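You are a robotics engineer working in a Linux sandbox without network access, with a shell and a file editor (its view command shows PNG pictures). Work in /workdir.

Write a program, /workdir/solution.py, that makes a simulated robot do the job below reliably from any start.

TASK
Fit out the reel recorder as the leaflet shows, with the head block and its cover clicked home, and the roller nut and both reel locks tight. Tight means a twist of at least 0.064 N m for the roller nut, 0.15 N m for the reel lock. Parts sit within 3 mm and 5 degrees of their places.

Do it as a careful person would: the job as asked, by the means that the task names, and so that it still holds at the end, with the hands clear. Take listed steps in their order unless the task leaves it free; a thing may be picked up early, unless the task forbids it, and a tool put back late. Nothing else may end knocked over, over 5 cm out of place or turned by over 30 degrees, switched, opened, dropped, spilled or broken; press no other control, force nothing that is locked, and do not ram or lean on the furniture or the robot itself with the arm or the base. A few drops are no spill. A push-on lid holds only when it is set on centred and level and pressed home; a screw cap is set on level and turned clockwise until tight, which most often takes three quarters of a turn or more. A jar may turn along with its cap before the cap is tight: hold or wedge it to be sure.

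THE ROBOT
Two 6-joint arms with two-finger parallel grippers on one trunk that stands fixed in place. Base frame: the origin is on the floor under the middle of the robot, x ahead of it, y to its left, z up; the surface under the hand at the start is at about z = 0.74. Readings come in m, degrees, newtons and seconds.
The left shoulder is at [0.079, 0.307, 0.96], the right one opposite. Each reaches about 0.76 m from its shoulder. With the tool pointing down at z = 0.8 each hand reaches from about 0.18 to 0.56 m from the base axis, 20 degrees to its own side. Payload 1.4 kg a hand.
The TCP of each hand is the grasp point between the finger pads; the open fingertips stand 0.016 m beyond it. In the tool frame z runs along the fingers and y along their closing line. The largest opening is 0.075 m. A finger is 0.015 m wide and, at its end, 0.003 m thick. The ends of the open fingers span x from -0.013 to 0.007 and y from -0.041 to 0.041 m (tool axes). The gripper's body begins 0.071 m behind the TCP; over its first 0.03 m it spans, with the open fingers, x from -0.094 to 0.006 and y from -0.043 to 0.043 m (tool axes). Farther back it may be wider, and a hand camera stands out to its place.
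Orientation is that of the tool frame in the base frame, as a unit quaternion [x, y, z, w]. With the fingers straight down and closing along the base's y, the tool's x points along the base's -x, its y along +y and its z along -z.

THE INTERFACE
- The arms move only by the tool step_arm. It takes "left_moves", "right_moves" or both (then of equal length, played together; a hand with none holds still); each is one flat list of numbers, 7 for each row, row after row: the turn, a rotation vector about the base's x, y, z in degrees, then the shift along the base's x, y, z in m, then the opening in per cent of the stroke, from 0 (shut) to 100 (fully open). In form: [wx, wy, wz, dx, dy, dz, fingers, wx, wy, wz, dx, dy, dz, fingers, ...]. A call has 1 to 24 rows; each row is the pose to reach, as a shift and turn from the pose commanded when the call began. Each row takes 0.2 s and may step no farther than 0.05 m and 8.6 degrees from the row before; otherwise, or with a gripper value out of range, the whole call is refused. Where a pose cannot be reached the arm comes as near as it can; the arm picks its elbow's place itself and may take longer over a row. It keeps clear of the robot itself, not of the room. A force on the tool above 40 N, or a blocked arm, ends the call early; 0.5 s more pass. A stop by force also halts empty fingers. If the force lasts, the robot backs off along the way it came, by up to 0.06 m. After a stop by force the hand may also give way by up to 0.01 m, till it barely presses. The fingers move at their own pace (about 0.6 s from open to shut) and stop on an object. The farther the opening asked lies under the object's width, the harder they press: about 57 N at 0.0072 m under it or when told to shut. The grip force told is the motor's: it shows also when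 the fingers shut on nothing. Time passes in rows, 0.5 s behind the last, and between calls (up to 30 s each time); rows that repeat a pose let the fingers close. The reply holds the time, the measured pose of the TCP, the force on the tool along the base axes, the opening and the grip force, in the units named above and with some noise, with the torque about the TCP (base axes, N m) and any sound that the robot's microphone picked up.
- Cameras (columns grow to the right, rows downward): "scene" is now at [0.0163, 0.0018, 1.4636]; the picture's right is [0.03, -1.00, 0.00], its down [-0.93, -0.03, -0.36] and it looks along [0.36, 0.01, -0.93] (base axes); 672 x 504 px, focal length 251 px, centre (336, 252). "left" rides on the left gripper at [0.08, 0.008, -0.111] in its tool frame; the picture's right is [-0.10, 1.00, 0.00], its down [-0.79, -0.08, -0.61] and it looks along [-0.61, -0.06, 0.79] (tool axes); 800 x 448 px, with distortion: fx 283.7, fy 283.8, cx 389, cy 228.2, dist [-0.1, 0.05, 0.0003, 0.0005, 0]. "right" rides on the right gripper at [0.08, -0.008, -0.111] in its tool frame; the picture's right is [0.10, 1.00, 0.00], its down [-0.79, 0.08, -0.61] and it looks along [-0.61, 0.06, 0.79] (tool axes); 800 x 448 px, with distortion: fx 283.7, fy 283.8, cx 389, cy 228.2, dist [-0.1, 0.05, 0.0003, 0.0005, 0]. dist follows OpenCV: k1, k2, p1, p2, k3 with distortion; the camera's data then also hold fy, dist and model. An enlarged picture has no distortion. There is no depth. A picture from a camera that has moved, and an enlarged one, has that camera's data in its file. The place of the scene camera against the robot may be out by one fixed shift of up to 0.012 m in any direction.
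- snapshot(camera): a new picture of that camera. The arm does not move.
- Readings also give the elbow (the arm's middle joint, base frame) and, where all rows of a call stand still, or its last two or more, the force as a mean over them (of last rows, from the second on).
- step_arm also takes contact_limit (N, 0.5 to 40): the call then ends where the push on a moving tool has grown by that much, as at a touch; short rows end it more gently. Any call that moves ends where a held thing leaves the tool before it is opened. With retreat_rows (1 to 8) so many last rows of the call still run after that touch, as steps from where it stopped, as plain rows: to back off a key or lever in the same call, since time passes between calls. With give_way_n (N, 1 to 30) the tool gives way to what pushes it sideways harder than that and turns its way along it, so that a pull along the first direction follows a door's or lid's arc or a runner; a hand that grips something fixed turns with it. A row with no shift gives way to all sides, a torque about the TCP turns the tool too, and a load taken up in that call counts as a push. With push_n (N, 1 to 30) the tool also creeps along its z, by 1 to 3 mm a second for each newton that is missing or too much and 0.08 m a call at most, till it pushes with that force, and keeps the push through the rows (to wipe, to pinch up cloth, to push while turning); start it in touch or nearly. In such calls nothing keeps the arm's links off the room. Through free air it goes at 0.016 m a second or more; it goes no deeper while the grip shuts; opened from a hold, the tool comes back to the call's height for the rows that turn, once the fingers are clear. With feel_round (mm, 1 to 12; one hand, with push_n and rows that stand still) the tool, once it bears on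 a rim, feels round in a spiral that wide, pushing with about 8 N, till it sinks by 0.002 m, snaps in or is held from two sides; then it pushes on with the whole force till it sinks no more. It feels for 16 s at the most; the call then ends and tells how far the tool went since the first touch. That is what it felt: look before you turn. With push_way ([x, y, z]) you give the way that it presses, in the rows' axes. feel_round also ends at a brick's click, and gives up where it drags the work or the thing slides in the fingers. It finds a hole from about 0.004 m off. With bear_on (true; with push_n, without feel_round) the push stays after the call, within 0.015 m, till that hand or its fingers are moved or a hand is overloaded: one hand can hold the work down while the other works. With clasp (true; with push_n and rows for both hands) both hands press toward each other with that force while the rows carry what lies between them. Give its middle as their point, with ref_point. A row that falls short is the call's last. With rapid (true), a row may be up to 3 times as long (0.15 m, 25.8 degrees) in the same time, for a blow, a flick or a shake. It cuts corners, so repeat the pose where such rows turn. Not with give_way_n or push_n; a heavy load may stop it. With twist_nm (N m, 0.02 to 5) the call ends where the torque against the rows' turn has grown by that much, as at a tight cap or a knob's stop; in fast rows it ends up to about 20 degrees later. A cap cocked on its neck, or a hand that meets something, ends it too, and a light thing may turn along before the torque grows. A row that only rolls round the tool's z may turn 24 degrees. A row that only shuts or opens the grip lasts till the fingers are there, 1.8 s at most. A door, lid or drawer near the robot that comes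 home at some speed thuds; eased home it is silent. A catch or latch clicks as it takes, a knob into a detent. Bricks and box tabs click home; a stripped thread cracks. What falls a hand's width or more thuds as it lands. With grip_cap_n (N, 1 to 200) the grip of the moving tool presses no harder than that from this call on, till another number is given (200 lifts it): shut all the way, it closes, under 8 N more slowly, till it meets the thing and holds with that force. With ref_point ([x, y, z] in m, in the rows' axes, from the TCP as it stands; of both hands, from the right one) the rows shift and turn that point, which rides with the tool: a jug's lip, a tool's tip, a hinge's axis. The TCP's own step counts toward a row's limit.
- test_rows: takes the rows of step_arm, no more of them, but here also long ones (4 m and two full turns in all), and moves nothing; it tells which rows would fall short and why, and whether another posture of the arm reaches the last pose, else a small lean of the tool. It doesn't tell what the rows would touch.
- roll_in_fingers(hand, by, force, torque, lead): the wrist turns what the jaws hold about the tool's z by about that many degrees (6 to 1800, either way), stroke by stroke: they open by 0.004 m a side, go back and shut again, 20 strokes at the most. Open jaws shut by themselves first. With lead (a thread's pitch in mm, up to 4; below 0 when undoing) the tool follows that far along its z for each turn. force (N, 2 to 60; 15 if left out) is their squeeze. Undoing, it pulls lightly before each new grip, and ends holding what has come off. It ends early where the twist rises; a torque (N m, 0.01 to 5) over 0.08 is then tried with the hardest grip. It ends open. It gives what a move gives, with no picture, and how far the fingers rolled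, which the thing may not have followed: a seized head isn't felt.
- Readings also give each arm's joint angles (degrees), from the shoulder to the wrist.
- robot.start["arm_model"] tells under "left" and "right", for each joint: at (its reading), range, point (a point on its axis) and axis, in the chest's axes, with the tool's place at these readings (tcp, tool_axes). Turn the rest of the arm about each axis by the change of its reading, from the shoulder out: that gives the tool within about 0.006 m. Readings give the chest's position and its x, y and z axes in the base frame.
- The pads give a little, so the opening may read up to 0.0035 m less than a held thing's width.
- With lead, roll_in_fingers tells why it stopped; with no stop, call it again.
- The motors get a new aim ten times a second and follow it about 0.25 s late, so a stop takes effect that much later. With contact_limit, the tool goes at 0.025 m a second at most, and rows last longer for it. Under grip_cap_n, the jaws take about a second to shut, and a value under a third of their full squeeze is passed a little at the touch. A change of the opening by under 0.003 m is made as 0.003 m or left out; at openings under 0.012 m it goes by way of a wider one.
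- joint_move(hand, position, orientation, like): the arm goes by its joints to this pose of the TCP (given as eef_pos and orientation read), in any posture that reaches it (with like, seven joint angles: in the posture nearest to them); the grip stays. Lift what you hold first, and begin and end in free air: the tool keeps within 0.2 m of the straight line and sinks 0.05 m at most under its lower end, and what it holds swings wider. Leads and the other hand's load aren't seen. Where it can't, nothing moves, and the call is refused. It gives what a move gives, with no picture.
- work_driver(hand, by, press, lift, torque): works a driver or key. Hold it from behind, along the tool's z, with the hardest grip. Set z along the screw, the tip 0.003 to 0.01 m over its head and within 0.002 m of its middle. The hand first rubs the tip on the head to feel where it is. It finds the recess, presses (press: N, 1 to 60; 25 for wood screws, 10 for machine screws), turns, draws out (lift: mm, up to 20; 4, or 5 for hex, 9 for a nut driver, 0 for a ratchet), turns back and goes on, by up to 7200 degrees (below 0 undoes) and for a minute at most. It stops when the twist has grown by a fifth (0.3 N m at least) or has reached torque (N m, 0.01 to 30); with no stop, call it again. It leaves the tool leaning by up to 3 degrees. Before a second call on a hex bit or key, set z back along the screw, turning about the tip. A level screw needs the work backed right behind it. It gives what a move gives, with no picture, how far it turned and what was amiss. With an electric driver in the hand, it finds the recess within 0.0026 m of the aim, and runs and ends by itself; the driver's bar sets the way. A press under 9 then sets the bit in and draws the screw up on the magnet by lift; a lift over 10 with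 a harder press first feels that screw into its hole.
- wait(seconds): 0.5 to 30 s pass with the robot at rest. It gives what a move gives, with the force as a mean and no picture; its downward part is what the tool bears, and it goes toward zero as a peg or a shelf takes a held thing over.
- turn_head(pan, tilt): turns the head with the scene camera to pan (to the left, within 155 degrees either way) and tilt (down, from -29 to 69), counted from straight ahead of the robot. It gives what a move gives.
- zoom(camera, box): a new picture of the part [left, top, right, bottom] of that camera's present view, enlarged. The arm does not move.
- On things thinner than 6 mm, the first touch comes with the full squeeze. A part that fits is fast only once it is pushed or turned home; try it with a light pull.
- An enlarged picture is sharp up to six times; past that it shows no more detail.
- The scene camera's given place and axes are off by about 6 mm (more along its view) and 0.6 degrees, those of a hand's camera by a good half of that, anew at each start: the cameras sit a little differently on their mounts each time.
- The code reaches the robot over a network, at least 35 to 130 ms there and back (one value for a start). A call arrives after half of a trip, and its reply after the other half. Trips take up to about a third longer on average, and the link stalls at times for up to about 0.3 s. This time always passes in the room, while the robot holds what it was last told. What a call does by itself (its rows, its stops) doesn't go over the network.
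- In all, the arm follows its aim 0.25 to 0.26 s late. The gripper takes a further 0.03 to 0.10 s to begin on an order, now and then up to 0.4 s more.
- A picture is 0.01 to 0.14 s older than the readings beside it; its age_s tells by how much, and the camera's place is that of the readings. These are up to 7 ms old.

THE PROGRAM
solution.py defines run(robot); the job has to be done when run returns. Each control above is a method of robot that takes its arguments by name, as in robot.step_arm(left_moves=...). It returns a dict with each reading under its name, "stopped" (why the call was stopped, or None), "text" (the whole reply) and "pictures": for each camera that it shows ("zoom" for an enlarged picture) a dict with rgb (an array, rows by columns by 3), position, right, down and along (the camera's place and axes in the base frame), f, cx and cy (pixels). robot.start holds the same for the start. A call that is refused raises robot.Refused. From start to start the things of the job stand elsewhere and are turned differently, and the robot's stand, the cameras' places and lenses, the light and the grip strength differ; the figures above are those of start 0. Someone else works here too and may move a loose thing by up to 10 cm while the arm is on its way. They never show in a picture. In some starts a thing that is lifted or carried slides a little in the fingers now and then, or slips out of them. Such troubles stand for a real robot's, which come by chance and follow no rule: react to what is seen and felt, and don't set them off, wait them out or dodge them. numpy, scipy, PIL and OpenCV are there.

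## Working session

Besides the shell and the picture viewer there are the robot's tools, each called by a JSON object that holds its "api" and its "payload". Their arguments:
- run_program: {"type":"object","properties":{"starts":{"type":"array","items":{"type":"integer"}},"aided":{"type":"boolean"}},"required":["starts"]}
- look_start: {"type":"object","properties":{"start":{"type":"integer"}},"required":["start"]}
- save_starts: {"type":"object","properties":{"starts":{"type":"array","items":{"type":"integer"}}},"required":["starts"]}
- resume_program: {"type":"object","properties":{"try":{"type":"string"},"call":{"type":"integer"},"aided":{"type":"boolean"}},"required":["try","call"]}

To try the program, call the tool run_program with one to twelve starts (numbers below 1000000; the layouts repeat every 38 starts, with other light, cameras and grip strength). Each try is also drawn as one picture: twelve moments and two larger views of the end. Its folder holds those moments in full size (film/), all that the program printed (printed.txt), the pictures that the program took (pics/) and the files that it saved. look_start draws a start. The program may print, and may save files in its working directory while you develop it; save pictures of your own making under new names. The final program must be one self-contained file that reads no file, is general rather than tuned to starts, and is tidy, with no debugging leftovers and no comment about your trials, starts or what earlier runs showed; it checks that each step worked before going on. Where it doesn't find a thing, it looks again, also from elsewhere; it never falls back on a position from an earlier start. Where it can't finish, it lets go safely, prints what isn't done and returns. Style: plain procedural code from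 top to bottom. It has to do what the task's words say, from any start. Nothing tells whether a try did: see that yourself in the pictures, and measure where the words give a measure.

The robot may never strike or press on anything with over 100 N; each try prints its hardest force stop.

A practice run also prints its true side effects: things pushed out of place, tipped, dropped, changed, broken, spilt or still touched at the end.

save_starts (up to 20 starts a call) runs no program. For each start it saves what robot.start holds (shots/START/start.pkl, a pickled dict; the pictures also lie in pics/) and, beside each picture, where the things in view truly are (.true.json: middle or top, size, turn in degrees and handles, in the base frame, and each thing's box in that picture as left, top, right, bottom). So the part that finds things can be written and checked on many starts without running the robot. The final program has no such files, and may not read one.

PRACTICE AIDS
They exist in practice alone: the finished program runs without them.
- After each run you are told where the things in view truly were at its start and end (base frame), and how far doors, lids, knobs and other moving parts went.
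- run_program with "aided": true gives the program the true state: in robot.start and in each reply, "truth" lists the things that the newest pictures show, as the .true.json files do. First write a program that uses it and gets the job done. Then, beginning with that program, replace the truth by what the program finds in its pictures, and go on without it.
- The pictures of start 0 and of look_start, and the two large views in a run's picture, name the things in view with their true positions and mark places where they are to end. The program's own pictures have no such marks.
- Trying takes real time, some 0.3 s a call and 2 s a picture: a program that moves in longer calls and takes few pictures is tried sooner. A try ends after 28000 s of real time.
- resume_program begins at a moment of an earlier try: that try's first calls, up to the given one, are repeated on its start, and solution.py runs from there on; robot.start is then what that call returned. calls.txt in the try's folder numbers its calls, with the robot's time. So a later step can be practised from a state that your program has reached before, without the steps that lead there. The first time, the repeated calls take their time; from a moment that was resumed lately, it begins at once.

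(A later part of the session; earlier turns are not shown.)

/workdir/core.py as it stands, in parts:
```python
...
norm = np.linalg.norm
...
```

{"api": "run_program", "payload": {"starts": [200,203,206,209,212,215,218,221,224,227,230,233]}}

```text
start 200: the program ran to its end; ended at 1618 s after 892 calls; force stops 0; side effects: none; picture: runs/039_start200/film.png
truly, at the start (base frame, m): reel recorder middle [0.389, 0.096, 0.79], turned 176.0 degrees; guide roller middle [0.374, 0.531, 0.748], turned -148.0 degrees; guide roller middle [0.403, -0.398, 0.748], turned -100.0 degrees; rubber pinch roller middle [0.315, 0.609, 0.746], turned -177.0 degrees; red tape reel middle [0.373, -0.183, 0.746], turned -90.0 degrees; empty blue reel middle [0.324, 0.356, 0.746], turned 144.0 degrees; head block middle [0.591, 0.472, 0.749], turned -70.0 degrees; head cover middle [0.237, -0.286, 0.756], turned -92.0 degrees; roller nut middle [0.295, -0.072, 0.747], turned -143.0 degrees; reel lock middle [0.381, 0.586, 0.749], turned 150.0 degrees; reel lock middle [0.537, -0.283, 0.749], turned -54.0 degrees; recorder leaflet middle [0.698, 0.009, 0.873], turned -89.0 degrees
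truly, at the end (base frame, m): reel recorder middle [0.389, 0.096, 0.79], turned 176.0 degrees; guide roller middle [0.509, 0.15, 0.822], turned -150.0 degrees; guide roller middle [0.278, 0.165, 0.822], turned -28.0 degrees; rubber pinch roller middle [0.334, 0.174, 0.82], turned -161.0 degrees; red tape reel middle [0.462, 0.048, 0.822], turned -4.0 degrees; empty blue reel middle [0.31, 0.059, 0.822], turned -4.0 degrees; head cover middle [0.422, 0.16, 0.826], turned -4.0 degrees; roller nut middle [0.335, 0.174, 0.833], turned 2.0 degrees; reel lock middle [0.462, 0.049, 0.837], turned 106.0 degrees; reel lock middle [0.311, 0.059, 0.837], turned -65.0 degrees
All parts are fitted.

start 203: the program ran to its end; ended at 1645 s after 944 calls; force stops 0; side effects: none; picture: runs/039_start203/film.png
truly, at the start (base frame, m): reel recorder middle [0.351, 0.026, 0.79], turned -2.0 degrees; guide roller middle [0.648, 0.423, 0.748], turned -3.0 degrees; guide roller middle [0.205, -0.444, 0.748], turned -160.0 degrees; rubber pinch roller middle [0.571, 0.371, 0.746], turned 152.0 degrees; red tape reel middle [0.374, -0.219, 0.746], turned -88.0 degrees; empty blue reel middle [0.329, 0.277, 0.746], turned 44.0 degrees; head block middle [0.49, 0.403, 0.749], turned -90.0 degrees; head cover middle [0.339, -0.385, 0.756], turned -71.0 degrees; roller nut middle [0.459, -0.386, 0.747], turned 124.0 degrees; reel lock middle [0.554, 0.286, 0.749], turned 54.0 degrees; reel lock middle [0.498, -0.317, 0.749], turned 68.0 degrees
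truly, at the end (base frame, m): reel recorder middle [0.351, 0.026, 0.79], turned -2.0 degrees; guide roller middle [0.465, -0.04, 0.822], turned -17.0 degrees; guide roller middle [0.233, -0.032, 0.822], turned -174.0 degrees; rubber pinch roller middle [0.408, -0.05, 0.82], turned 54.0 degrees; red tape reel middle [0.276, 0.07, 0.822], turned -2.0 degrees; empty blue reel middle [0.428, 0.065, 0.822], turned 178.0 degrees; head cover middle [0.321, -0.039, 0.826], turned -2.0 degrees; roller nut middle [0.408, -0.05, 0.833], turned -113.0 degrees; reel lock middle [0.429, 0.065, 0.837], turned 28.0 degrees; reel lock middle [0.277, 0.071, 0.837], turned 43.0 degrees
All parts are fitted.

start 206: the program ran to its end; ended at 1634 s after 921 calls; force stops 1, the hardest at 64 N; side effects: none; picture: runs/039_start206/film.png
truly, at the start (base frame, m): reel recorder middle [0.35, 0.022, 0.79], turned -85.0 degrees; guide roller middle [0.343, 0.392, 0.748], turned -1.0 degrees; guide roller middle [0.557, -0.162, 0.748], turned 158.0 degrees; rubber pinch roller middle [0.548, 0.489, 0.746], turned 83.0 degrees; red tape reel middle [0.423, -0.238, 0.746], turned -76.0 degrees; empty blue reel middle [0.393, 0.282, 0.746], turned -173.0 degrees; head block middle [0.538, 0.365, 0.749], turned 42.0 degrees; head cover middle [0.354, -0.468, 0.756], turned -109.0 degrees; roller nut middle [0.454, -0.376, 0.747], turned -172.0 degrees; reel lock middle [0.267, 0.238, 0.749], turned 93.0 degrees; reel lock middle [0.21, -0.18, 0.749], turned -32.0 degrees
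truly, at the end (base frame, m): reel recorder middle [0.35, 0.022, 0.79], turned -85.0 degrees; guide roller middle [0.278, 0.133, 0.822], turned 34.0 degrees; guide roller middle [0.297, -0.099, 0.822], turned -104.0 degrees; rubber pinch roller middle [0.281, -0.043, 0.82], turned 57.0 degrees; red tape reel middle [0.385, 0.101, 0.822], turned -86.0 degrees; empty blue reel middle [0.397, -0.049, 0.822], turned -85.0 degrees; head cover middle [0.282, 0.045, 0.826], turned 95.0 degrees; roller nut middle [0.281, -0.043, 0.833], turned -178.0 degrees; reel lock middle [0.385, 0.102, 0.837], turned 67.0 degrees; reel lock middle [0.398, -0.05, 0.837], turned 111.0 degrees
All parts are fitted.

start 209: the program ran to its end; ended at 1870 s after 988 calls; force stops 1, the hardest at 41 N; side effects: none; picture: runs/039_start209/film.png
truly, at the start (base frame, m): reel recorder middle [0.406, 0.183, 0.79], turned -91.0 degrees; guide roller middle [0.604, 0.613, 0.748], turned 54.0 degrees; guide roller middle [0.352, -0.189, 0.748], turned 109.0 degrees; rubber pinch roller middle [0.483, 0.405, 0.746], turned 111.0 degrees; red tape reel middle [0.334, -0.076, 0.746], turned -8.0 degrees; empty blue reel middle [0.339, 0.443, 0.746], turned -106.0 degrees; head block middle [0.569, 0.274, 0.749], turned -150.0 degrees; head cover middle [0.555, -0.084, 0.756], turned 18.0 degrees; roller nut middle [0.535, -0.157, 0.747], turned 133.0 degrees; reel lock middle [0.495, 0.641, 0.749], turned -172.0 degrees; reel lock middle [0.431, -0.265, 0.749], turned -170.0 degrees
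truly, at the end (base frame, m): reel recorder middle [0.406, 0.183, 0.79], turned -91.0 degrees; guide roller middle [0.346, 0.3, 0.822], turned -124.0 degrees; guide roller middle [0.343, 0.068, 0.822], turned 67.0 degrees; rubber pinch roller middle [0.331, 0.124, 0.82], turned 101.0 degrees; red tape reel middle [0.449, 0.259, 0.822], turned 90.0 degrees; empty blue reel middle [0.447, 0.107, 0.822], turned -90.0 degrees; head cover middle [0.341, 0.212, 0.826], turned 89.0 degrees; roller nut middle [0.332, 0.124, 0.833], turned 133.0 degrees; reel lock middle [0.45, 0.259, 0.837], turned 85.0 degrees; reel lock middle [0.447, 0.107, 0.837], turned -136.0 degrees
All parts are fitted.

start 212: the program ran to its end; ended at 1751 s after 1001 calls; force stops 1, the hardest at 49 N; side effects: none; picture: runs/039_start212/film.png
truly, at the start (base frame, m): reel recorder middle [0.398, 0.06, 0.79], turned -15.0 degrees; guide roller middle [0.488, 0.505, 0.748], turned -93.0 degrees; guide roller middle [0.378, -0.169, 0.748], turned 14.0 degrees; rubber pinch roller middle [0.518, 0.42, 0.746], turned 102.0 degrees; red tape reel middle [0.502, -0.188, 0.746], turned -85.0 degrees; empty blue reel middle [0.481, 0.31, 0.746], turned -86.0 degrees; head block middle [0.647, 0.464, 0.749], turned 29.0 degrees; head cover middle [0.428, -0.335, 0.756], turned 82.0 degrees; roller nut middle [0.584, -0.309, 0.747], turned -127.0 degrees; reel lock middle [0.662, 0.309, 0.749], turned 22.0 degrees; reel lock middle [0.369, -0.415, 0.749], turned -129.0 degrees
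truly, at the end (base frame, m): reel recorder middle [0.398, 0.06, 0.79], turned -15.0 degrees; guide roller middle [0.27, 0.03, 0.822], turned -16.0 degrees; guide roller middle [0.495, -0.029, 0.822], turned -13.0 degrees; rubber pinch roller middle [0.437, -0.026, 0.82], turned 11.0 degrees; red tape reel middle [0.335, 0.12, 0.822], turned -16.0 degrees; empty blue reel middle [0.482, 0.082, 0.822], turned -13.0 degrees; head cover middle [0.354, 0.003, 0.826], turned 165.0 degrees; roller nut middle [0.438, -0.027, 0.833], turned -34.0 degrees; reel lock middle [0.483, 0.081, 0.837], turned 27.0 degrees; reel lock middle [0.336, 0.12, 0.837], turned -122.0 degrees
All parts are fitted.

start 215: the program ran to its end; ended at 1680 s after 941 calls; force stops 0; side effects: none; picture: runs/039_start215/film.png
truly, at the start (base frame, m): reel recorder middle [0.356, 0.107, 0.79], turned -91.0 degrees; guide roller middle [0.256, 0.308, 0.748], turned 157.0 degrees; guide roller middle [0.537, -0.105, 0.748], turned -138.0 degrees; rubber pinch roller middle [0.658, 0.457, 0.746], turned -79.0 degrees; red tape reel middle [0.419, -0.136, 0.746], turned -99.0 degrees; empty blue reel middle [0.374, 0.435, 0.746], turned 150.0 degrees; head block middle [0.511, 0.178, 0.749], turned -61.0 degrees; head cover middle [0.286, -0.188, 0.756], turned -50.0 degrees; roller nut middle [0.526, -0.295, 0.747], turned 157.0 degrees; reel lock middle [0.594, 0.336, 0.749], turned -180.0 degrees; reel lock middle [0.463, -0.274, 0.749], turned -5.0 degrees
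truly, at the end (base frame, m): reel recorder middle [0.356, 0.107, 0.79], turned -91.0 degrees; guide roller middle [0.296, 0.224, 0.822], turned 137.0 degrees; guide roller middle [0.293, -0.008, 0.822], turned -76.0 degrees; rubber pinch roller middle [0.281, 0.048, 0.82], turned -64.0 degrees; red tape reel middle [0.399, 0.183, 0.822], turned -90.0 degrees; empty blue reel middle [0.397, 0.031, 0.822], turned 90.0 degrees; head cover middle [0.291, 0.136, 0.826], turned -91.0 degrees; roller nut middle [0.281, 0.048, 0.833], turned 137.0 degrees; reel lock middle [0.399, 0.183, 0.837], turned 51.0 degrees; reel lock middle [0.397, 0.031, 0.837], turned -62.0 degrees
All parts are fitted.

start 218: the program ran to its end; ended at 1669 s after 913 calls; force stops 0; side effects: none; picture: runs/039_start218/film.png
truly, at the start (base frame, m): reel recorder middle [0.345, -0.063, 0.79], turned 1.0 degrees; guide roller middle [0.574, 0.373, 0.748], turned 174.0 degrees; guide roller middle [0.348, -0.285, 0.748], turned -90.0 degrees; rubber pinch roller middle [0.552, 0.176, 0.746], turned -171.0 degrees; red tape reel middle [0.495, -0.294, 0.746], turned 4.0 degrees; empty blue reel middle [0.4, 0.175, 0.746], turned -90.0 degrees; head block middle [0.315, 0.433, 0.749], turned -141.0 degrees; head cover middle [0.385, -0.422, 0.756], turned 159.0 degrees; roller nut middle [0.473, -0.5, 0.747], turned -152.0 degrees; reel lock middle [0.357, 0.338, 0.749], turned -51.0 degrees; reel lock middle [0.637, -0.396, 0.749], turned 177.0 degrees
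truly, at the end (base frame, m): reel recorder middle [0.345, -0.063, 0.79], turned 1.0 degrees; guide roller middle [0.231, -0.127, 0.822], turned 162.0 degrees; guide roller middle [0.462, -0.122, 0.822], turned -147.0 degrees; rubber pinch roller middle [0.407, -0.135, 0.82], turned 161.0 degrees; red tape reel middle [0.268, -0.023, 0.822], turned -178.0 degrees; empty blue reel middle [0.42, -0.02, 0.822], turned -178.0 degrees; head cover middle [0.319, -0.13, 0.826], turned -179.0 degrees; roller nut middle [0.407, -0.136, 0.833], turned -152.0 degrees; reel lock middle [0.268, -0.023, 0.837], turned -43.0 degrees; reel lock middle [0.42, -0.019, 0.837], turned 163.0 degrees
All parts are fitted.

start 221: the program ran to its end; ended at 1853 s after 1032 calls; force stops 0; side effects: none; picture: runs/039_start221/film.png
truly, at the start (base frame, m): reel recorder middle [0.376, 0.015, 0.79], turned -88.0 degrees; guide roller middle [0.541, 0.225, 0.748], turned 29.0 degrees; guide roller middle [0.622, -0.297, 0.748], turned -154.0 degrees; rubber pinch roller middle [0.532, 0.16, 0.746], turned -43.0 degrees; red tape reel middle [0.399, -0.253, 0.746], turned 13.0 degrees; empty blue reel middle [0.281, 0.302, 0.746], turned -166.0 degrees; head block middle [0.502, 0.334, 0.749], turned 169.0 degrees; head cover middle [0.218, -0.408, 0.756], turned -159.0 degrees; roller nut middle [0.383, -0.406, 0.747], turned 166.0 degrees; reel lock middle [0.281, 0.417, 0.749], turned 99.0 degrees; reel lock middle [0.434, -0.397, 0.749], turned 102.0 degrees
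truly, at the end (base frame, m): reel recorder middle [0.376, 0.015, 0.79], turned -88.0 degrees; guide roller middle [0.31, 0.129, 0.822], turned -159.0 degrees; guide roller middle [0.318, -0.103, 0.822], turned -58.0 degrees; rubber pinch roller middle [0.304, -0.047, 0.82], turned 8.0 degrees; red tape reel middle [0.415, 0.093, 0.822], turned -87.0 degrees; empty blue reel middle [0.42, -0.058, 0.822], turned 93.0 degrees; head cover middle [0.309, 0.041, 0.826], turned -88.0 degrees; roller nut middle [0.304, -0.047, 0.833], turned 153.0 degrees; reel lock middle [0.415, 0.093, 0.837], turned 16.0 degrees; reel lock middle [0.421, -0.059, 0.837], turned 69.0 degrees
All parts are fitted.

start 224: the program ran to its end; ended at 1718 s after 977 calls; force stops 0; side effects: none; picture: runs/039_start224/film.png
truly, at the start (base frame, m): reel recorder middle [0.348, 0.059, 0.79], turned -87.0 degrees; guide roller middle [0.507, 0.089, 0.748], turned 140.0 degrees; guide roller middle [0.208, -0.273, 0.748], turned -160.0 degrees; rubber pinch roller middle [0.585, 0.432, 0.746], turned -16.0 degrees; red tape reel middle [0.45, -0.211, 0.746], turned -100.0 degrees; empty blue reel middle [0.476, 0.306, 0.746], turned -89.0 degrees; head block middle [0.325, 0.386, 0.749], turned -13.0 degrees; head cover middle [0.286, -0.308, 0.756], turned 167.0 degrees; roller nut middle [0.56, -0.347, 0.747], turned -157.0 degrees; reel lock middle [0.479, 0.459, 0.749], turned -45.0 degrees; reel lock middle [0.434, -0.449, 0.749], turned 117.0 degrees
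truly, at the end (base frame, m): reel recorder middle [0.348, 0.059, 0.79], turned -87.0 degrees; guide roller middle [0.28, 0.172, 0.822], turned 131.0 degrees; guide roller middle [0.292, -0.06, 0.822], turned 89.0 degrees; rubber pinch roller middle [0.278, -0.004, 0.82], turned -9.0 degrees; red tape reel middle [0.386, 0.137, 0.822], turned -88.0 degrees; empty blue reel middle [0.394, -0.014, 0.822], turned -87.0 degrees; head cover middle [0.281, 0.084, 0.826], turned -87.0 degrees; roller nut middle [0.278, -0.004, 0.833], turned -162.0 degrees; reel lock middle [0.387, 0.137, 0.837], turned -39.0 degrees; reel lock middle [0.394, -0.014, 0.837], turned 98.0 degrees
All parts are fitted.

start 227: the program ran to its end; ended at 1648 s after 953 calls; force stops 0; side effects: none; picture: runs/039_start227/film.png
truly, at the start (base frame, m): reel recorder middle [0.401, -0.008, 0.79], turned -94.0 degrees; guide roller middle [0.556, 0.129, 0.748], turned 129.0 degrees; guide roller middle [0.416, -0.522, 0.748], turned 168.0 degrees; rubber pinch roller middle [0.32, 0.472, 0.746], turned -10.0 degrees; red tape reel middle [0.39, -0.277, 0.746], turned -177.0 degrees; empty blue reel middle [0.41, 0.25, 0.746], turned -91.0 degrees; head block middle [0.271, 0.339, 0.749], turned -176.0 degrees; head cover middle [0.589, -0.339, 0.756], turned -32.0 degrees; roller nut middle [0.277, -0.408, 0.747], turned 174.0 degrees; reel lock middle [0.622, 0.28, 0.749], turned -160.0 degrees; reel lock middle [0.461, -0.381, 0.749], turned 1.0 degrees
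truly, at the end (base frame, m): reel recorder middle [0.401, -0.008, 0.79], turned -94.0 degrees; guide roller middle [0.331, -0.119, 0.822], turned 137.0 degrees; guide roller middle [0.347, 0.112, 0.822], turned -75.0 degrees; rubber pinch roller middle [0.323, -0.062, 0.82], turned -13.0 degrees; red tape reel middle [0.448, 0.064, 0.822], turned 86.0 degrees; empty blue reel middle [0.437, -0.087, 0.822], turned -93.0 degrees; head cover middle [0.337, 0.024, 0.826], turned 86.0 degrees; roller nut middle [0.323, -0.063, 0.833], turned -161.0 degrees; reel lock middle [0.448, 0.065, 0.837], turned -148.0 degrees; reel lock middle [0.438, -0.087, 0.837], turned -52.0 degrees
All parts are fitted.

start 230: the program ran to its end; ended at 459 s after 322 calls; force stops 0; side effects: none; picture: runs/039_start230/film.png
truly, at the start (base frame, m): reel recorder middle [0.361, 0.02, 0.79], turned -90.0 degrees; guide roller middle [0.265, 0.331, 0.748], turned -139.0 degrees; guide roller middle [0.456, -0.426, 0.748], turned -131.0 degrees; rubber pinch roller middle [0.335, 0.402, 0.746], turned 122.0 degrees; red tape reel middle [0.441, -0.24, 0.746], turned -58.0 degrees; empty blue reel middle [0.42, 0.258, 0.746], turned -96.0 degrees; head block middle [0.535, 0.401, 0.749], turned -86.0 degrees; head cover middle [0.363, -0.51, 0.756], turned 48.0 degrees; reel lock middle [0.542, 0.193, 0.749], turned 113.0 degrees; reel lock middle [0.633, -0.391, 0.749], turned -51.0 degrees
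truly, at the end (base frame, m): 
Not done: head cover, pinch roller, roller nut, red reel, blue reel, reel lock, reel lock

start 233: the program ran to its end; ended at 1851 s after 1021 calls; force stops 0; side effects: none; picture: runs/039_start233/film.png
truly, at the start (base frame, m): reel recorder middle [0.463, 0.099, 0.79], turned -93.0 degrees; guide roller middle [0.575, 0.458, 0.748], turned 18.0 degrees; guide roller middle [0.648, -0.31, 0.748], turned 60.0 degrees; rubber pinch roller middle [0.436, 0.651, 0.746], turned 0.0 degrees; red tape reel middle [0.45, -0.168, 0.746], turned -48.0 degrees; empty blue reel middle [0.508, 0.358, 0.746], turned -86.0 degrees; head block middle [0.658, 0.372, 0.749], turned 94.0 degrees; head cover middle [0.747, -0.222, 0.756], turned -69.0 degrees; roller nut middle [0.398, -0.353, 0.747], turned 48.0 degrees; reel lock middle [0.639, 0.298, 0.749], turned -71.0 degrees; reel lock middle [0.552, -0.322, 0.749], turned -133.0 degrees
truly, at the end (base frame, m): reel recorder middle [0.463, 0.099, 0.79], turned -93.0 degrees; guide roller middle [0.408, 0.219, 0.822], turned 44.0 degrees; guide roller middle [0.395, -0.013, 0.822], turned 41.0 degrees; rubber pinch roller middle [0.386, 0.044, 0.82], turned -17.0 degrees; red tape reel middle [0.509, 0.173, 0.822], turned -94.0 degrees; empty blue reel middle [0.501, 0.022, 0.822], turned -91.0 degrees; head cover middle [0.399, 0.131, 0.826], turned 87.0 degrees; roller nut middle [0.386, 0.043, 0.833], turned 68.0 degrees; reel lock middle [0.51, 0.173, 0.837], turned -40.0 degrees; reel lock middle [0.501, 0.021, 0.837], turned -115.0 degrees
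All parts are fitted.
```

View /workdir/runs/039_start230/film.png

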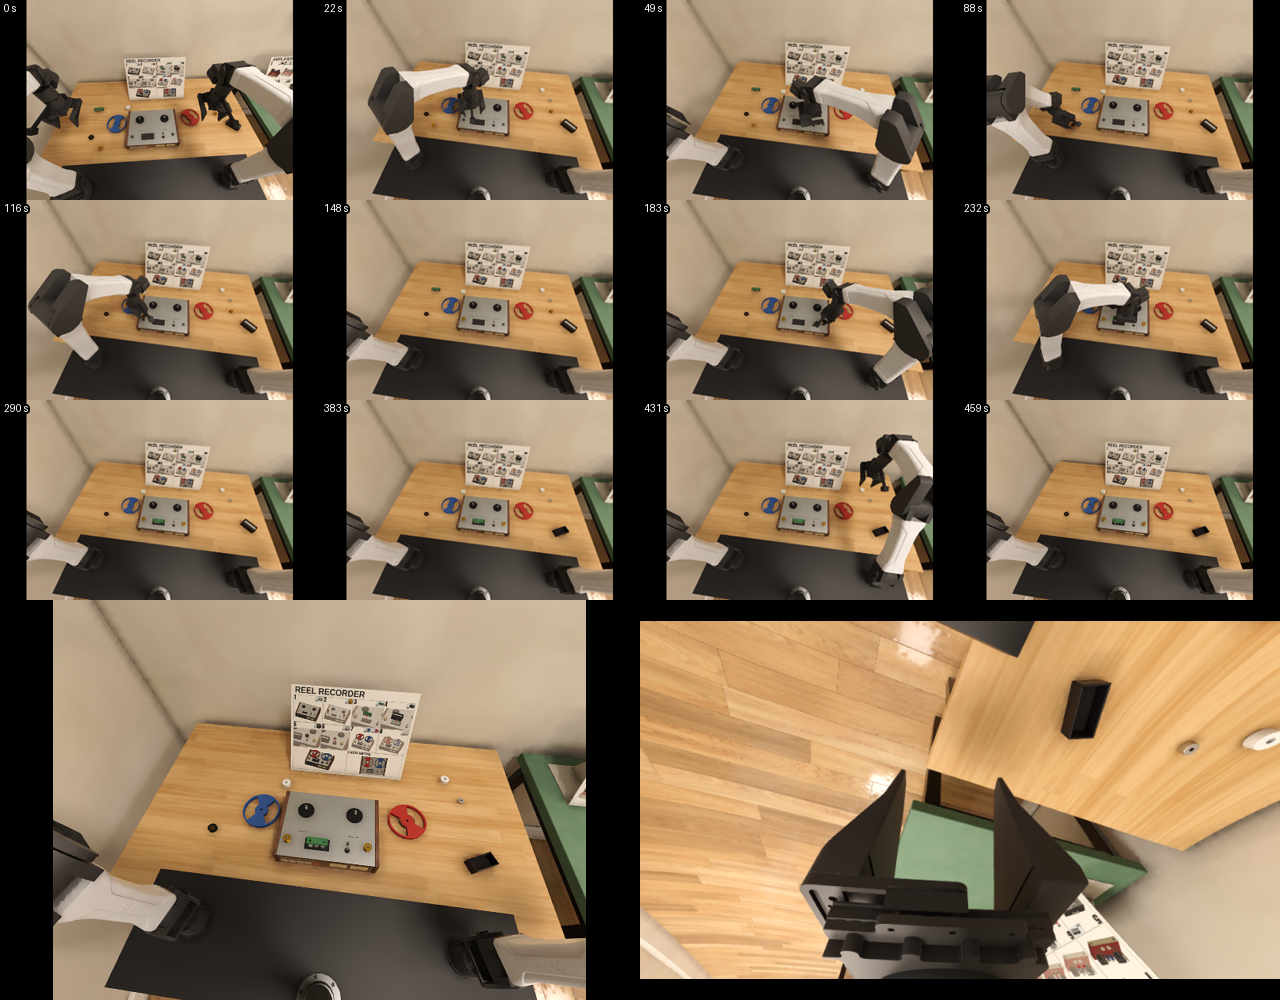

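```bash
cd /workdir; cmp solution.py solution_039.py; ls runs/039_start230/pics | grep png | sort -n | tr '\n' ' '; echo; sed -n '195,322p' runs/039_start230/calls.txt | awk '{printf "%s:%s:%s ", $1,$2,$4}'
```

```text
000_left.png 000_right.png 000_scene.png 005_scene.png 009_left.png 013_left.png 017_left.png 020_left.png 027_right.png 031_right.png 035_right.png 038_right.png 041_scene.png 042_zoom.png 043_zoom.png 044_zoom.png 045_zoom.png 046_zoom.png 047_zoom.png 048_zoom.png 049_zoom.png 050_zoom.png 051_zoom.png 052_zoom.png 053_zoom.png 057_left.png 058_zoom.png 061_left.png 062_zoom.png 068_left.png 069_zoom.png 073_left.png 074_zoom.png 078_left.png 081_left.png 083_left.png 087_left.png 088_zoom.png 094_left.png 099_left.png 103_left.png 107_left.png 108_zoom.png 118_left.png 119_zoom.png 124_right.png 125_zoom.png 129_right.png 130_zoom.png 137_right.png 138_zoom.png 141_right.png 142_zoom.png 144_right.png 149_right.png 152_right.png 153_zoom.png 157_right.png 160_right.png 163_right.png 164_zoom.png 174_right.png 175_zoom.png 181_left.png 182_zoom.png 186_left.png 187_zoom.png 192_left.png 193_zoom.png 197_left.png 198_zoom.png 200_left.png 204_left.png 206_left.png 208_left.png 211_left.png 214_left.png 215_zoom.png 220_left.png 225_left.png 227_left.png 230_left.png 231_zoom.png 243_left.png 244_zoom.png 250_right.png 251_zoom.png 254_right.png 255_zoom.png 261_right.png 262_zoom.png 270_scene.png 271_zoom.png 272_zoom.png 273_zoom.png 274_zoom.png 275_zoom.png 276_zoom.png 277_zoom.png 278_zoom.png 279_zoom.png 280_zoom.png 281_zoom.png 282_zoom.png 286_left.png 290_left.png 293_left.png 296_left.png 301_right.png 304_right.png 307_right.png 310_right.png 313_scene.png 314_zoom.png 315_scene.png 316_zoom.png 317_zoom.png 318_zoom.png 319_zoom.png 320_zoom.png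 321_zoom.png 322_zoom.png 323_zoom.png 324_zoom.png 325_zoom.png 326_zoom.png 327_zoom.png 330_left.png 334_left.png 337_left.png 340_left.png 345_right.png 348_right.png 351_right.png 354_right.png 357_scene.png 358_zoom.png 359_scene.png 360_zoom.png 
195:261.7:step_arm 196:261.8:snapshot 197:263.7:step_arm 198:263.7:snapshot 199:265.6:step_arm 200:267.1:step_arm 201:267.2:snapshot 202:267.6:zoom 203:269.4:step_arm 204:270.6:step_arm 205:272.1:step_arm 206:273.7:step_arm 207:275.2:step_arm 208:276.8:step_arm 209:277.9:wait 210:279.0:step_arm 211:280.8:step_arm 212:281.8:wait 213:281.9:snapshot 214:282.2:zoom 215:286.1:step_arm 216:289.5:step_arm 217:294.5:step_arm 218:295.5:wait 219:295.6:snapshot 220:295.6:zoom 221:297.7:step_arm 222:298.7:wait 223:298.8:snapshot 224:298.9:zoom 225:301.3:step_arm 226:303.1:step_arm 227:304.6:step_arm 228:305.7:wait 229:305.7:snapshot 230:305.8:zoom 231:308.5:step_arm 232:309.3:joint_move 233:310.3:wait 234:311.9:step_arm 235:313.6:step_arm 236:314.7:wait 237:319.9:step_arm 238:319.9:snapshot 239:320.0:zoom 240:320.0:zoom 241:320.1:zoom 242:320.2:zoom 243:320.2:zoom 244:320.3:zoom 245:320.3:zoom 246:320.4:zoom 247:320.5:zoom 248:320.5:zoom 249:320.6:zoom 250:320.6:zoom 251:329.7:joint_move 252:334.1:step_arm 253:335.2:wait 254:335.2:snapshot 255:339.2:step_arm 256:340.3:wait 257:340.3:snapshot 258:343.7:step_arm 259:344.8:wait 260:344.8:snapshot 261:350.7:step_arm 262:351.8:wait 263:351.8:snapshot 264:356.8:step_arm 265:361.2:step_arm 266:362.2:wait 267:362.3:snapshot 268:366.3:step_arm 269:367.3:wait 270:367.4:snapshot 271:370.7:step_arm 272:371.8:wait 273:371.8:snapshot 274:377.7:step_arm 275:378.8:wait 276:378.8:snapshot 277:383.2:step_arm 278:383.2:snapshot 279:383.3:zoom 280:387.6:snapshot 281:387.7:zoom 282:387.8:zoom 283:387.8:zoom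 284:387.9:zoom 285:387.9:zoom 286:388.0:zoom 287:388.1:zoom 288:388.1:zoom 289:388.2:zoom 290:388.3:zoom 291:388.3:zoom 292:388.4:zoom 293:402.7:step_arm 294:403.8:wait 295:403.8:snapshot 296:408.2:step_arm 297:409.2:wait 298:409.3:snapshot 299:412.8:step_arm 300:413.8:wait 301:413.9:snapshot 302:420.4:step_arm 303:421.5:wait 304:421.5:snapshot 305:426.7:step_arm 306:431.1:step_arm 307:432.1:wait 308:432.2:snapshot 309:436.2:step_arm 310:437.3:wait 311:437.4:snapshot 312:440.8:step_arm 313:441.9:wait 314:441.9:snapshot 315:448.6:step_arm 316:449.6:wait 317:449.7:snapshot 318:454.0:step_arm 319:454.1:snapshot 320:454.1:zoom 321:458.5:snapshot 322:458.6:zoom 
```

```bash
cd /workdir && cat > tmp/chk39.py <<'E'
import re,math,numpy as np
T='''200|0.389 0.096 176|g 0.509 0.15 0.822;g 0.278 0.165 0.822;p 0.334 0.174 0.82;r 0.462 0.048 0.822 -4;b 0.31 0.059 0.822 -4;c 0.422 0.16 0.826 -4;n 0.335 0.174 0.833;l 0.462 0.049 0.837;l 0.311 0.059 0.837
203|0.351 0.026 -2|g 0.465 -0.04 0.822;g 0.233 -0.032 0.822;p 0.408 -0.05 0.82;r 0.276 0.07 0.822 -2;b 0.428 0.065 0.822 178;c 0.321 -0.039 0.826 -2;n 0.408 -0.05 0.833;l 0.429 0.065 0.837;l 0.277 0.071 0.837
206|0.35 0.022 -85|g 0.278 0.133 0.822;g 0.297 -0.099 0.822;p 0.281 -0.043 0.82;r 0.385 0.101 0.822 -86;b 0.397 -0.049 0.822 -85;c 0.282 0.045 0.826 95;n 0.281 -0.043 0.833;l 0.385 0.102 0.837;l 0.398 -0.05 0.837
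209|0.406 0.183 -91|g 0.346 0.3 0.822;g 0.343 0.068 0.822;p 0.331 0.124 0.82;r 0.449 0.259 0.822 90;b 0.447 0.107 0.822 -90;c 0.341 0.212 0.826 89;n 0.332 0.124 0.833;l 0.45 0.259 0.837;l 0.447 0.107 0.837
212|0.398 0.06 -15|g 0.27 0.03 0.822;g 0.495 -0.029 0.822;p 0.437 -0.026 0.82;r 0.335 0.12 0.822 -16;b 0.482 0.082 0.822 -13;c 0.354 0.003 0.826 165;n 0.438 -0.027 0.833;l 0.483 0.081 0.837;l 0.336 0.12 0.837
215|0.356 0.107 -91|g 0.296 0.224 0.822;g 0.293 -0.008 0.822;p 0.281 0.048 0.82;r 0.399 0.183 0.822 -90;b 0.397 0.031 0.822 90;c 0.291 0.136 0.826 -91;n 0.281 0.048 0.833;l 0.399 0.183 0.837;l 0.397 0.031 0.837
218|0.345 -0.063 1|g 0.231 -0.127 0.822;g 0.462 -0.122 0.822;p 0.407 -0.135 0.82;r 0.268 -0.023 0.822 -178;b 0.42 -0.02 0.822 -178;c 0.319 -0.13 0.826 -179;n 0.407 -0.136 0.833;l 0.268 -0.023 0.837;l 0.42 -0.019 0.837
221|0.376 0.015 -88|g 0.31 0.129 0.822;g 0.318 -0.103 0.822;p 0.304 -0.047 0.82;r 0.415 0.093 0.822 -87;b 0.42 -0.058 0.822 93;c 0.309 0.041 0.826 -88;n 0.304 -0.047 0.833;l 0.415 0.093 0.837;l 0.421 -0.059 0.837
224|0.348 0.059 -87|g 0.28 0.172 0.822;g 0.292 -0.06 0.822;p 0.278 -0.004 0.82;r 0.386 0.137 0.822 -88;b 0.394 -0.014 0.822 -87;c 0.281 0.084 0.826 -87;n 0.278 -0.004 0.833;l 0.387 0.137 0.837;l 0.394 -0.014 0.837
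227|0.401 -0.008 -94|g 0.331 -0.119 0.822;g 0.347 0.112 0.822;p 0.323 -0.062 0.82;r 0.448 0.064 0.822 86;b 0.437 -0.087 0.822 -93;c 0.337 0.024 0.826 86;n 0.323 -0.063 0.833;l 0.448 0.065 0.837;l 0.438 -0.087 0.837
233|0.463 0.099 -93|g 0.408 0.219 0.822;g 0.395 -0.013 0.822;p 0.386 0.044 0.82;r 0.509 0.173 0.822 -94;b 0.501 0.022 0.822 -91;c 0.399 0.131 0.826 87;n 0.386 0.043 0.833;l 0.51 0.173 0.837;l 0.501 0.021 0.837'''
S=dict(g=[(-117,-62,822),(117,-62,822)],p=[(61,-74,820)],r=[(-77,43,822)],b=[(77,43,822)],c=[(-28,-66,826)],n=[(61,-74,833)],l=[(-77,43,837),(77,43,837)])
for line in T.split('\n'):
    n,rec,ps=line.split('|'); x,y,a=map(float,rec.split()); c,s=math.cos(math.radians(a)),math.sin(math.radians(a)); ds=[];ts=[]
    for p in ps.split(';'):
        k,*v=p.split(); v=list(map(float,v)); dx,dy=v[0]-x,v[1]-y
        q=np.array([c*dx+s*dy,-s*dx+c*dy,v[2]])*1000
        ds.append(min(np.linalg.norm(q-t) for t in S[k]))
        if len(v)>3: ts.append(abs((v[3]-a+90)%180-90))
    print(n,'worst mm %.1f'%max(ds),'worst deg',max(ts))
E
python3 tmp/chk39.py; echo; for f in runs/0[2-3]*/printed.txt; do grep -q "All parts" $f || echo "$f: $(head -c 110 $f | head -1)"; done; ls -d runs/0[2-3]* | wc -l; echo; grep -c "left the tool" runs/0[2-3]*/log.txt | grep -v ":0"
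```

```text
200 worst mm 1.9 worst deg 0.0
203 worst mm 1.9 worst deg 0.0
206 worst mm 3.2 worst deg 1.0
209 worst mm 1.9 worst deg 1.0
212 worst mm 1.9 worst deg 2.0
215 worst mm 1.9 worst deg 1.0
218 worst mm 1.9 worst deg 1.0
221 worst mm 3.0 worst deg 1.0
224 worst mm 1.9 worst deg 1.0
227 worst mm 2.2 worst deg 1.0
233 worst mm 2.3 worst deg 2.0

runs/020_start41/printed.txt: Not done: reel lock
runs/020_start47/printed.txt: Not done: roller nut, red reel, blue reel, reel lock, reel lock
runs/020_start51/printed.txt: Not done: guide roller, guide roller, head block, head cover, pinch roller, roller nut, red reel, blue reel, r
runs/020_start56/printed.txt: Not done: guide roller, head block, head cover, pinch roller, roller nut, red reel, blue reel, reel lock, reel
runs/021_start47/printed.txt: 100 -20 left hand would fall short: row 1, 2, 3, 4, 5, 6, 7, 8, 9, 10, 11, 12, 13, 14, 15, 16, 17, 18, 19, 20,
runs/022_start47/printed.txt: 100 -20 left hand would fall short: row 3, 4, 5, 6, 7, 8, 9, 10, 11, 12, 13, 14, 15, 16, 17, 18, 19, 20, 21, 2
runs/023_start47/printed.txt: 100 -20 left hand would fall short: row 16, 17, 18, 19, 20, 21, 22 (row 16: the arm would meet the robot's bod
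runs/024_start57/printed.txt: Not done: head cover, pinch roller, roller nut, red reel, blue reel, reel lock, reel lock
runs/026_start81/printed.txt: Not done: guide roller, head block, head cover, pinch roller, roller nut, red reel, blue reel, reel lock, reel
runs/026_start84/printed.txt: Not done: guide roller, head block, head cover, pinch roller, roller nut, red reel, blue reel, reel lock, reel
runs/027_start88/printed.txt: Not done: roller nut, red reel, blue reel, reel lock, reel lock
runs/027_start90/printed.txt: Not done: roller nut, red reel, blue reel, reel lock, reel lock
runs/027_start91/printed.txt: Not done: roller nut, red reel, blue reel, reel lock, reel lock
runs/027_start93/printed.txt: Not done: guide roller, guide roller, head block, head cover, pinch roller, roller nut, red reel, blue reel, r
runs/028_start88/printed.txt: Not done: guide roller, guide roller, head block, head cover, pinch roller, roller nut, red reel, blue reel, r
runs/028_start90/printed.txt: Not done: guide roller, guide roller, head block, head cover, pinch roller, roller nut, red reel, blue reel, r
runs/028_start91/printed.txt: Not done: guide roller, guide roller, head block, head cover, pinch roller, roller nut, red reel, blue reel, r
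runs/028_start92/printed.txt: Not done: guide roller, guide roller, head block, head cover, pinch roller, roller nut, red reel, blue reel, r
runs/028_start93/printed.txt: Not done: guide roller, guide roller, head block, head cover, pinch roller, roller nut, red reel, blue reel, r
runs/028_start95/printed.txt: Not done: guide roller, guide roller, head block, head cover, pinch roller, roller nut, red reel, blue reel, r
runs/032_start26/printed.txt: Not done: red reel, blue reel, reel lock, reel lock
runs/034_start68/printed.txt: guide roller [0.462, 0.179, 0.822] -46.0
runs/035_start68/printed.txt: guide roller [0.462, 0.179, 0.822] -46.0
runs/036_start68/printed.txt: guide roller [0.462, 0.179, 0.822] -46.0
runs/037_start68/printed.txt: guide roller [0.462, 0.179, 0.822] -46.0
runs/038_start68/printed.txt:   pic 1 (call 2) snapshot {'camera': 'scene'}
runs/039_start230/printed.txt: Not done: head cover, pinch roller, roller nut, red reel, blue reel, reel lock, reel lock
126

runs/020_start38/log.txt:1
runs/020_start54/log.txt:1
runs/024_start43/log.txt:1
runs/025_start52/log.txt:1
runs/026_start80/log.txt:2
runs/026_start81/log.txt:1
runs/027_start93/log.txt:2
runs/028_start90/log.txt:1
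runs/030_start119/log.txt:1
runs/033_start113/log.txt:1
runs/033_start26/log.txt:1
runs/033_start57/log.txt:1
```

```bash
cd /workdir && cmp solution.py solution_039.py && wc -l solution.py && cat tmp/chk39.py && ls && ls -d */039_start206 2>/dev/null; ls tries 2>/dev/null | tail -20
```

```text
1885 solution.py
import re,math,numpy as np
T='''200|0.389 0.096 176|g 0.509 0.15 0.822;g 0.278 0.165 0.822;p 0.334 0.174 0.82;r 0.462 0.048 0.822 -4;b 0.31 0.059 0.822 -4;c 0.422 0.16 0.826 -4;n 0.335 0.174 0.833;l 0.462 0.049 0.837;l 0.311 0.059 0.837
203|0.351 0.026 -2|g 0.465 -0.04 0.822;g 0.233 -0.032 0.822;p 0.408 -0.05 0.82;r 0.276 0.07 0.822 -2;b 0.428 0.065 0.822 178;c 0.321 -0.039 0.826 -2;n 0.408 -0.05 0.833;l 0.429 0.065 0.837;l 0.277 0.071 0.837
206|0.35 0.022 -85|g 0.278 0.133 0.822;g 0.297 -0.099 0.822;p 0.281 -0.043 0.82;r 0.385 0.101 0.822 -86;b 0.397 -0.049 0.822 -85;c 0.282 0.045 0.826 95;n 0.281 -0.043 0.833;l 0.385 0.102 0.837;l 0.398 -0.05 0.837
209|0.406 0.183 -91|g 0.346 0.3 0.822;g 0.343 0.068 0.822;p 0.331 0.124 0.82;r 0.449 0.259 0.822 90;b 0.447 0.107 0.822 -90;c 0.341 0.212 0.826 89;n 0.332 0.124 0.833;l 0.45 0.259 0.837;l 0.447 0.107 0.837
212|0.398 0.06 -15|g 0.27 0.03 0.822;g 0.495 -0.029 0.822;p 0.437 -0.026 0.82;r 0.335 0.12 0.822 -16;b 0.482 0.082 0.822 -13;c 0.354 0.003 0.826 165;n 0.438 -0.027 0.833;l 0.483 0.081 0.837;l 0.336 0.12 0.837
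215|0.356 0.107 -91|g 0.296 0.224 0.822;g 0.293 -0.008 0.822;p 0.281 0.048 0.82;r 0.399 0.183 0.822 -90;b 0.397 0.031 0.822 90;c 0.291 0.136 0.826 -91;n 0.281 0.048 0.833;l 0.399 0.183 0.837;l 0.397 0.031 0.837
218|0.345 -0.063 1|g 0.231 -0.127 0.822;g 0.462 -0.122 0.822;p 0.407 -0.135 0.82;r 0.268 -0.023 0.822 -178;b 0.42 -0.02 0.822 -178;c 0.319 -0.13 0.826 -179;n 0.407 -0.136 0.833;l 0.268 -0.023 0.837;l 0.42 -0.019 0.837
221|0.376 0.015 -88|g 0.31 0.129 0.822;g 0.318 -0.103 0.822;p 0.304 -0.047 0.82;r 0.415 0.093 0.822 -87;b 0.42 -0.058 0.822 93;c 0.309 0.041 0.826 -88;n 0.304 -0.047 0.833;l 0.415 0.093 0.837;l 0.421 -0.059 0.837
224|0.348 0.059 -87|g 0.28 0.172 0.822;g 0.292 -0.06 0.822;p 0.278 -0.004 0.82;r 0.386 0.137 0.822 -88;b 0.394 -0.014 0.822 -87;c 0.281 0.084 0.826 -87;n 0.278 -0.004 0.833;l 0.387 0.137 0.837;l 0.394 -0.014 0.837
227|0.401 -0.008 -94|g 0.331 -0.119 0.822;g 0.347 0.112 0.822;p 0.323 -0.062 0.82;r 0.448 0.064 0.822 86;b 0.437 -0.087 0.822 -93;c 0.337 0.024 0.826 86;n 0.323 -0.063 0.833;l 0.448 0.065 0.837;l 0.438 -0.087 0.837
233|0.463 0.099 -93|g 0.408 0.219 0.822;g 0.395 -0.013 0.822;p 0.386 0.044 0.82;r 0.509 0.173 0.822 -94;b 0.501 0.022 0.822 -91;c 0.399 0.131 0.826 87;n 0.386 0.043 0.833;l 0.51 0.173 0.837;l 0.501 0.021 0.837'''
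S=dict(g=[(-117,-62,822),(117,-62,822)],p=[(61,-74,820)],r=[(-77,43,822)],b=[(77,43,822)],c=[(-28,-66,826)],n=[(61,-74,833)],l=[(-77,43,837),(77,43,837)])
for line in T.split('\n'):
    n,rec,ps=line.split('|'); x,y,a=map(float,rec.split()); c,s=math.cos(math.radians(a)),math.sin(math.radians(a)); ds=[];ts=[]
    for p in ps.split(';'):
        k,*v=p.split(); v=list(map(float,v)); dx,dy=v[0]-x,v[1]-y
        q=np.array([c*dx+s*dy,-s*dx+c*dy,v[2]])*1000
        ds.append(min(np.linalg.norm(q-t) for t in S[k]))
        if len(v)>3: ts.append(abs((v[3]-a+90)%180-90))
    print(n,'worst mm %.1f'%max(ds),'worst deg',max(ts))
__pycache__
build.py
core.py
core_old.py
ct.sh
dev.py
devlib.txt
ed.py
exp1.py
exp2.py
exp3.py
kin0.py
lg.sh
lib0.py
mc.py
mont.py
mp.py
pfit.py
pics
runs
seg.sh
shots
solution.py
solution_020.py
solution_025.py
solution_029.py
solution_030.py
solution_031.py
solution_039.py
src
src_020
src_024
src_025
src_026b
src_029
src_030
src_031
src_039
st.py
start0
tmp
vis0.py
runs/039_start206
```

```bash
cd /workdir && ls runs/039_start206 && cat runs/039_start206/printed.txt && grep -n -i "stop\|force" runs/039_start206/calls.txt | head -20; head -5 runs/039_start206/calls.txt; wc -l runs/039_start206/calls.txt
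```

```text
calls.txt
film
film.png
pics
printed.txt
solution.py
All parts are fitted.
1 1.3 s turn_head
2 4.9 s step_arm
3 8.7 s step_arm
4 8.8 s snapshot
5 15.4 s step_arm
921 runs/039_start206/calls.txt
```

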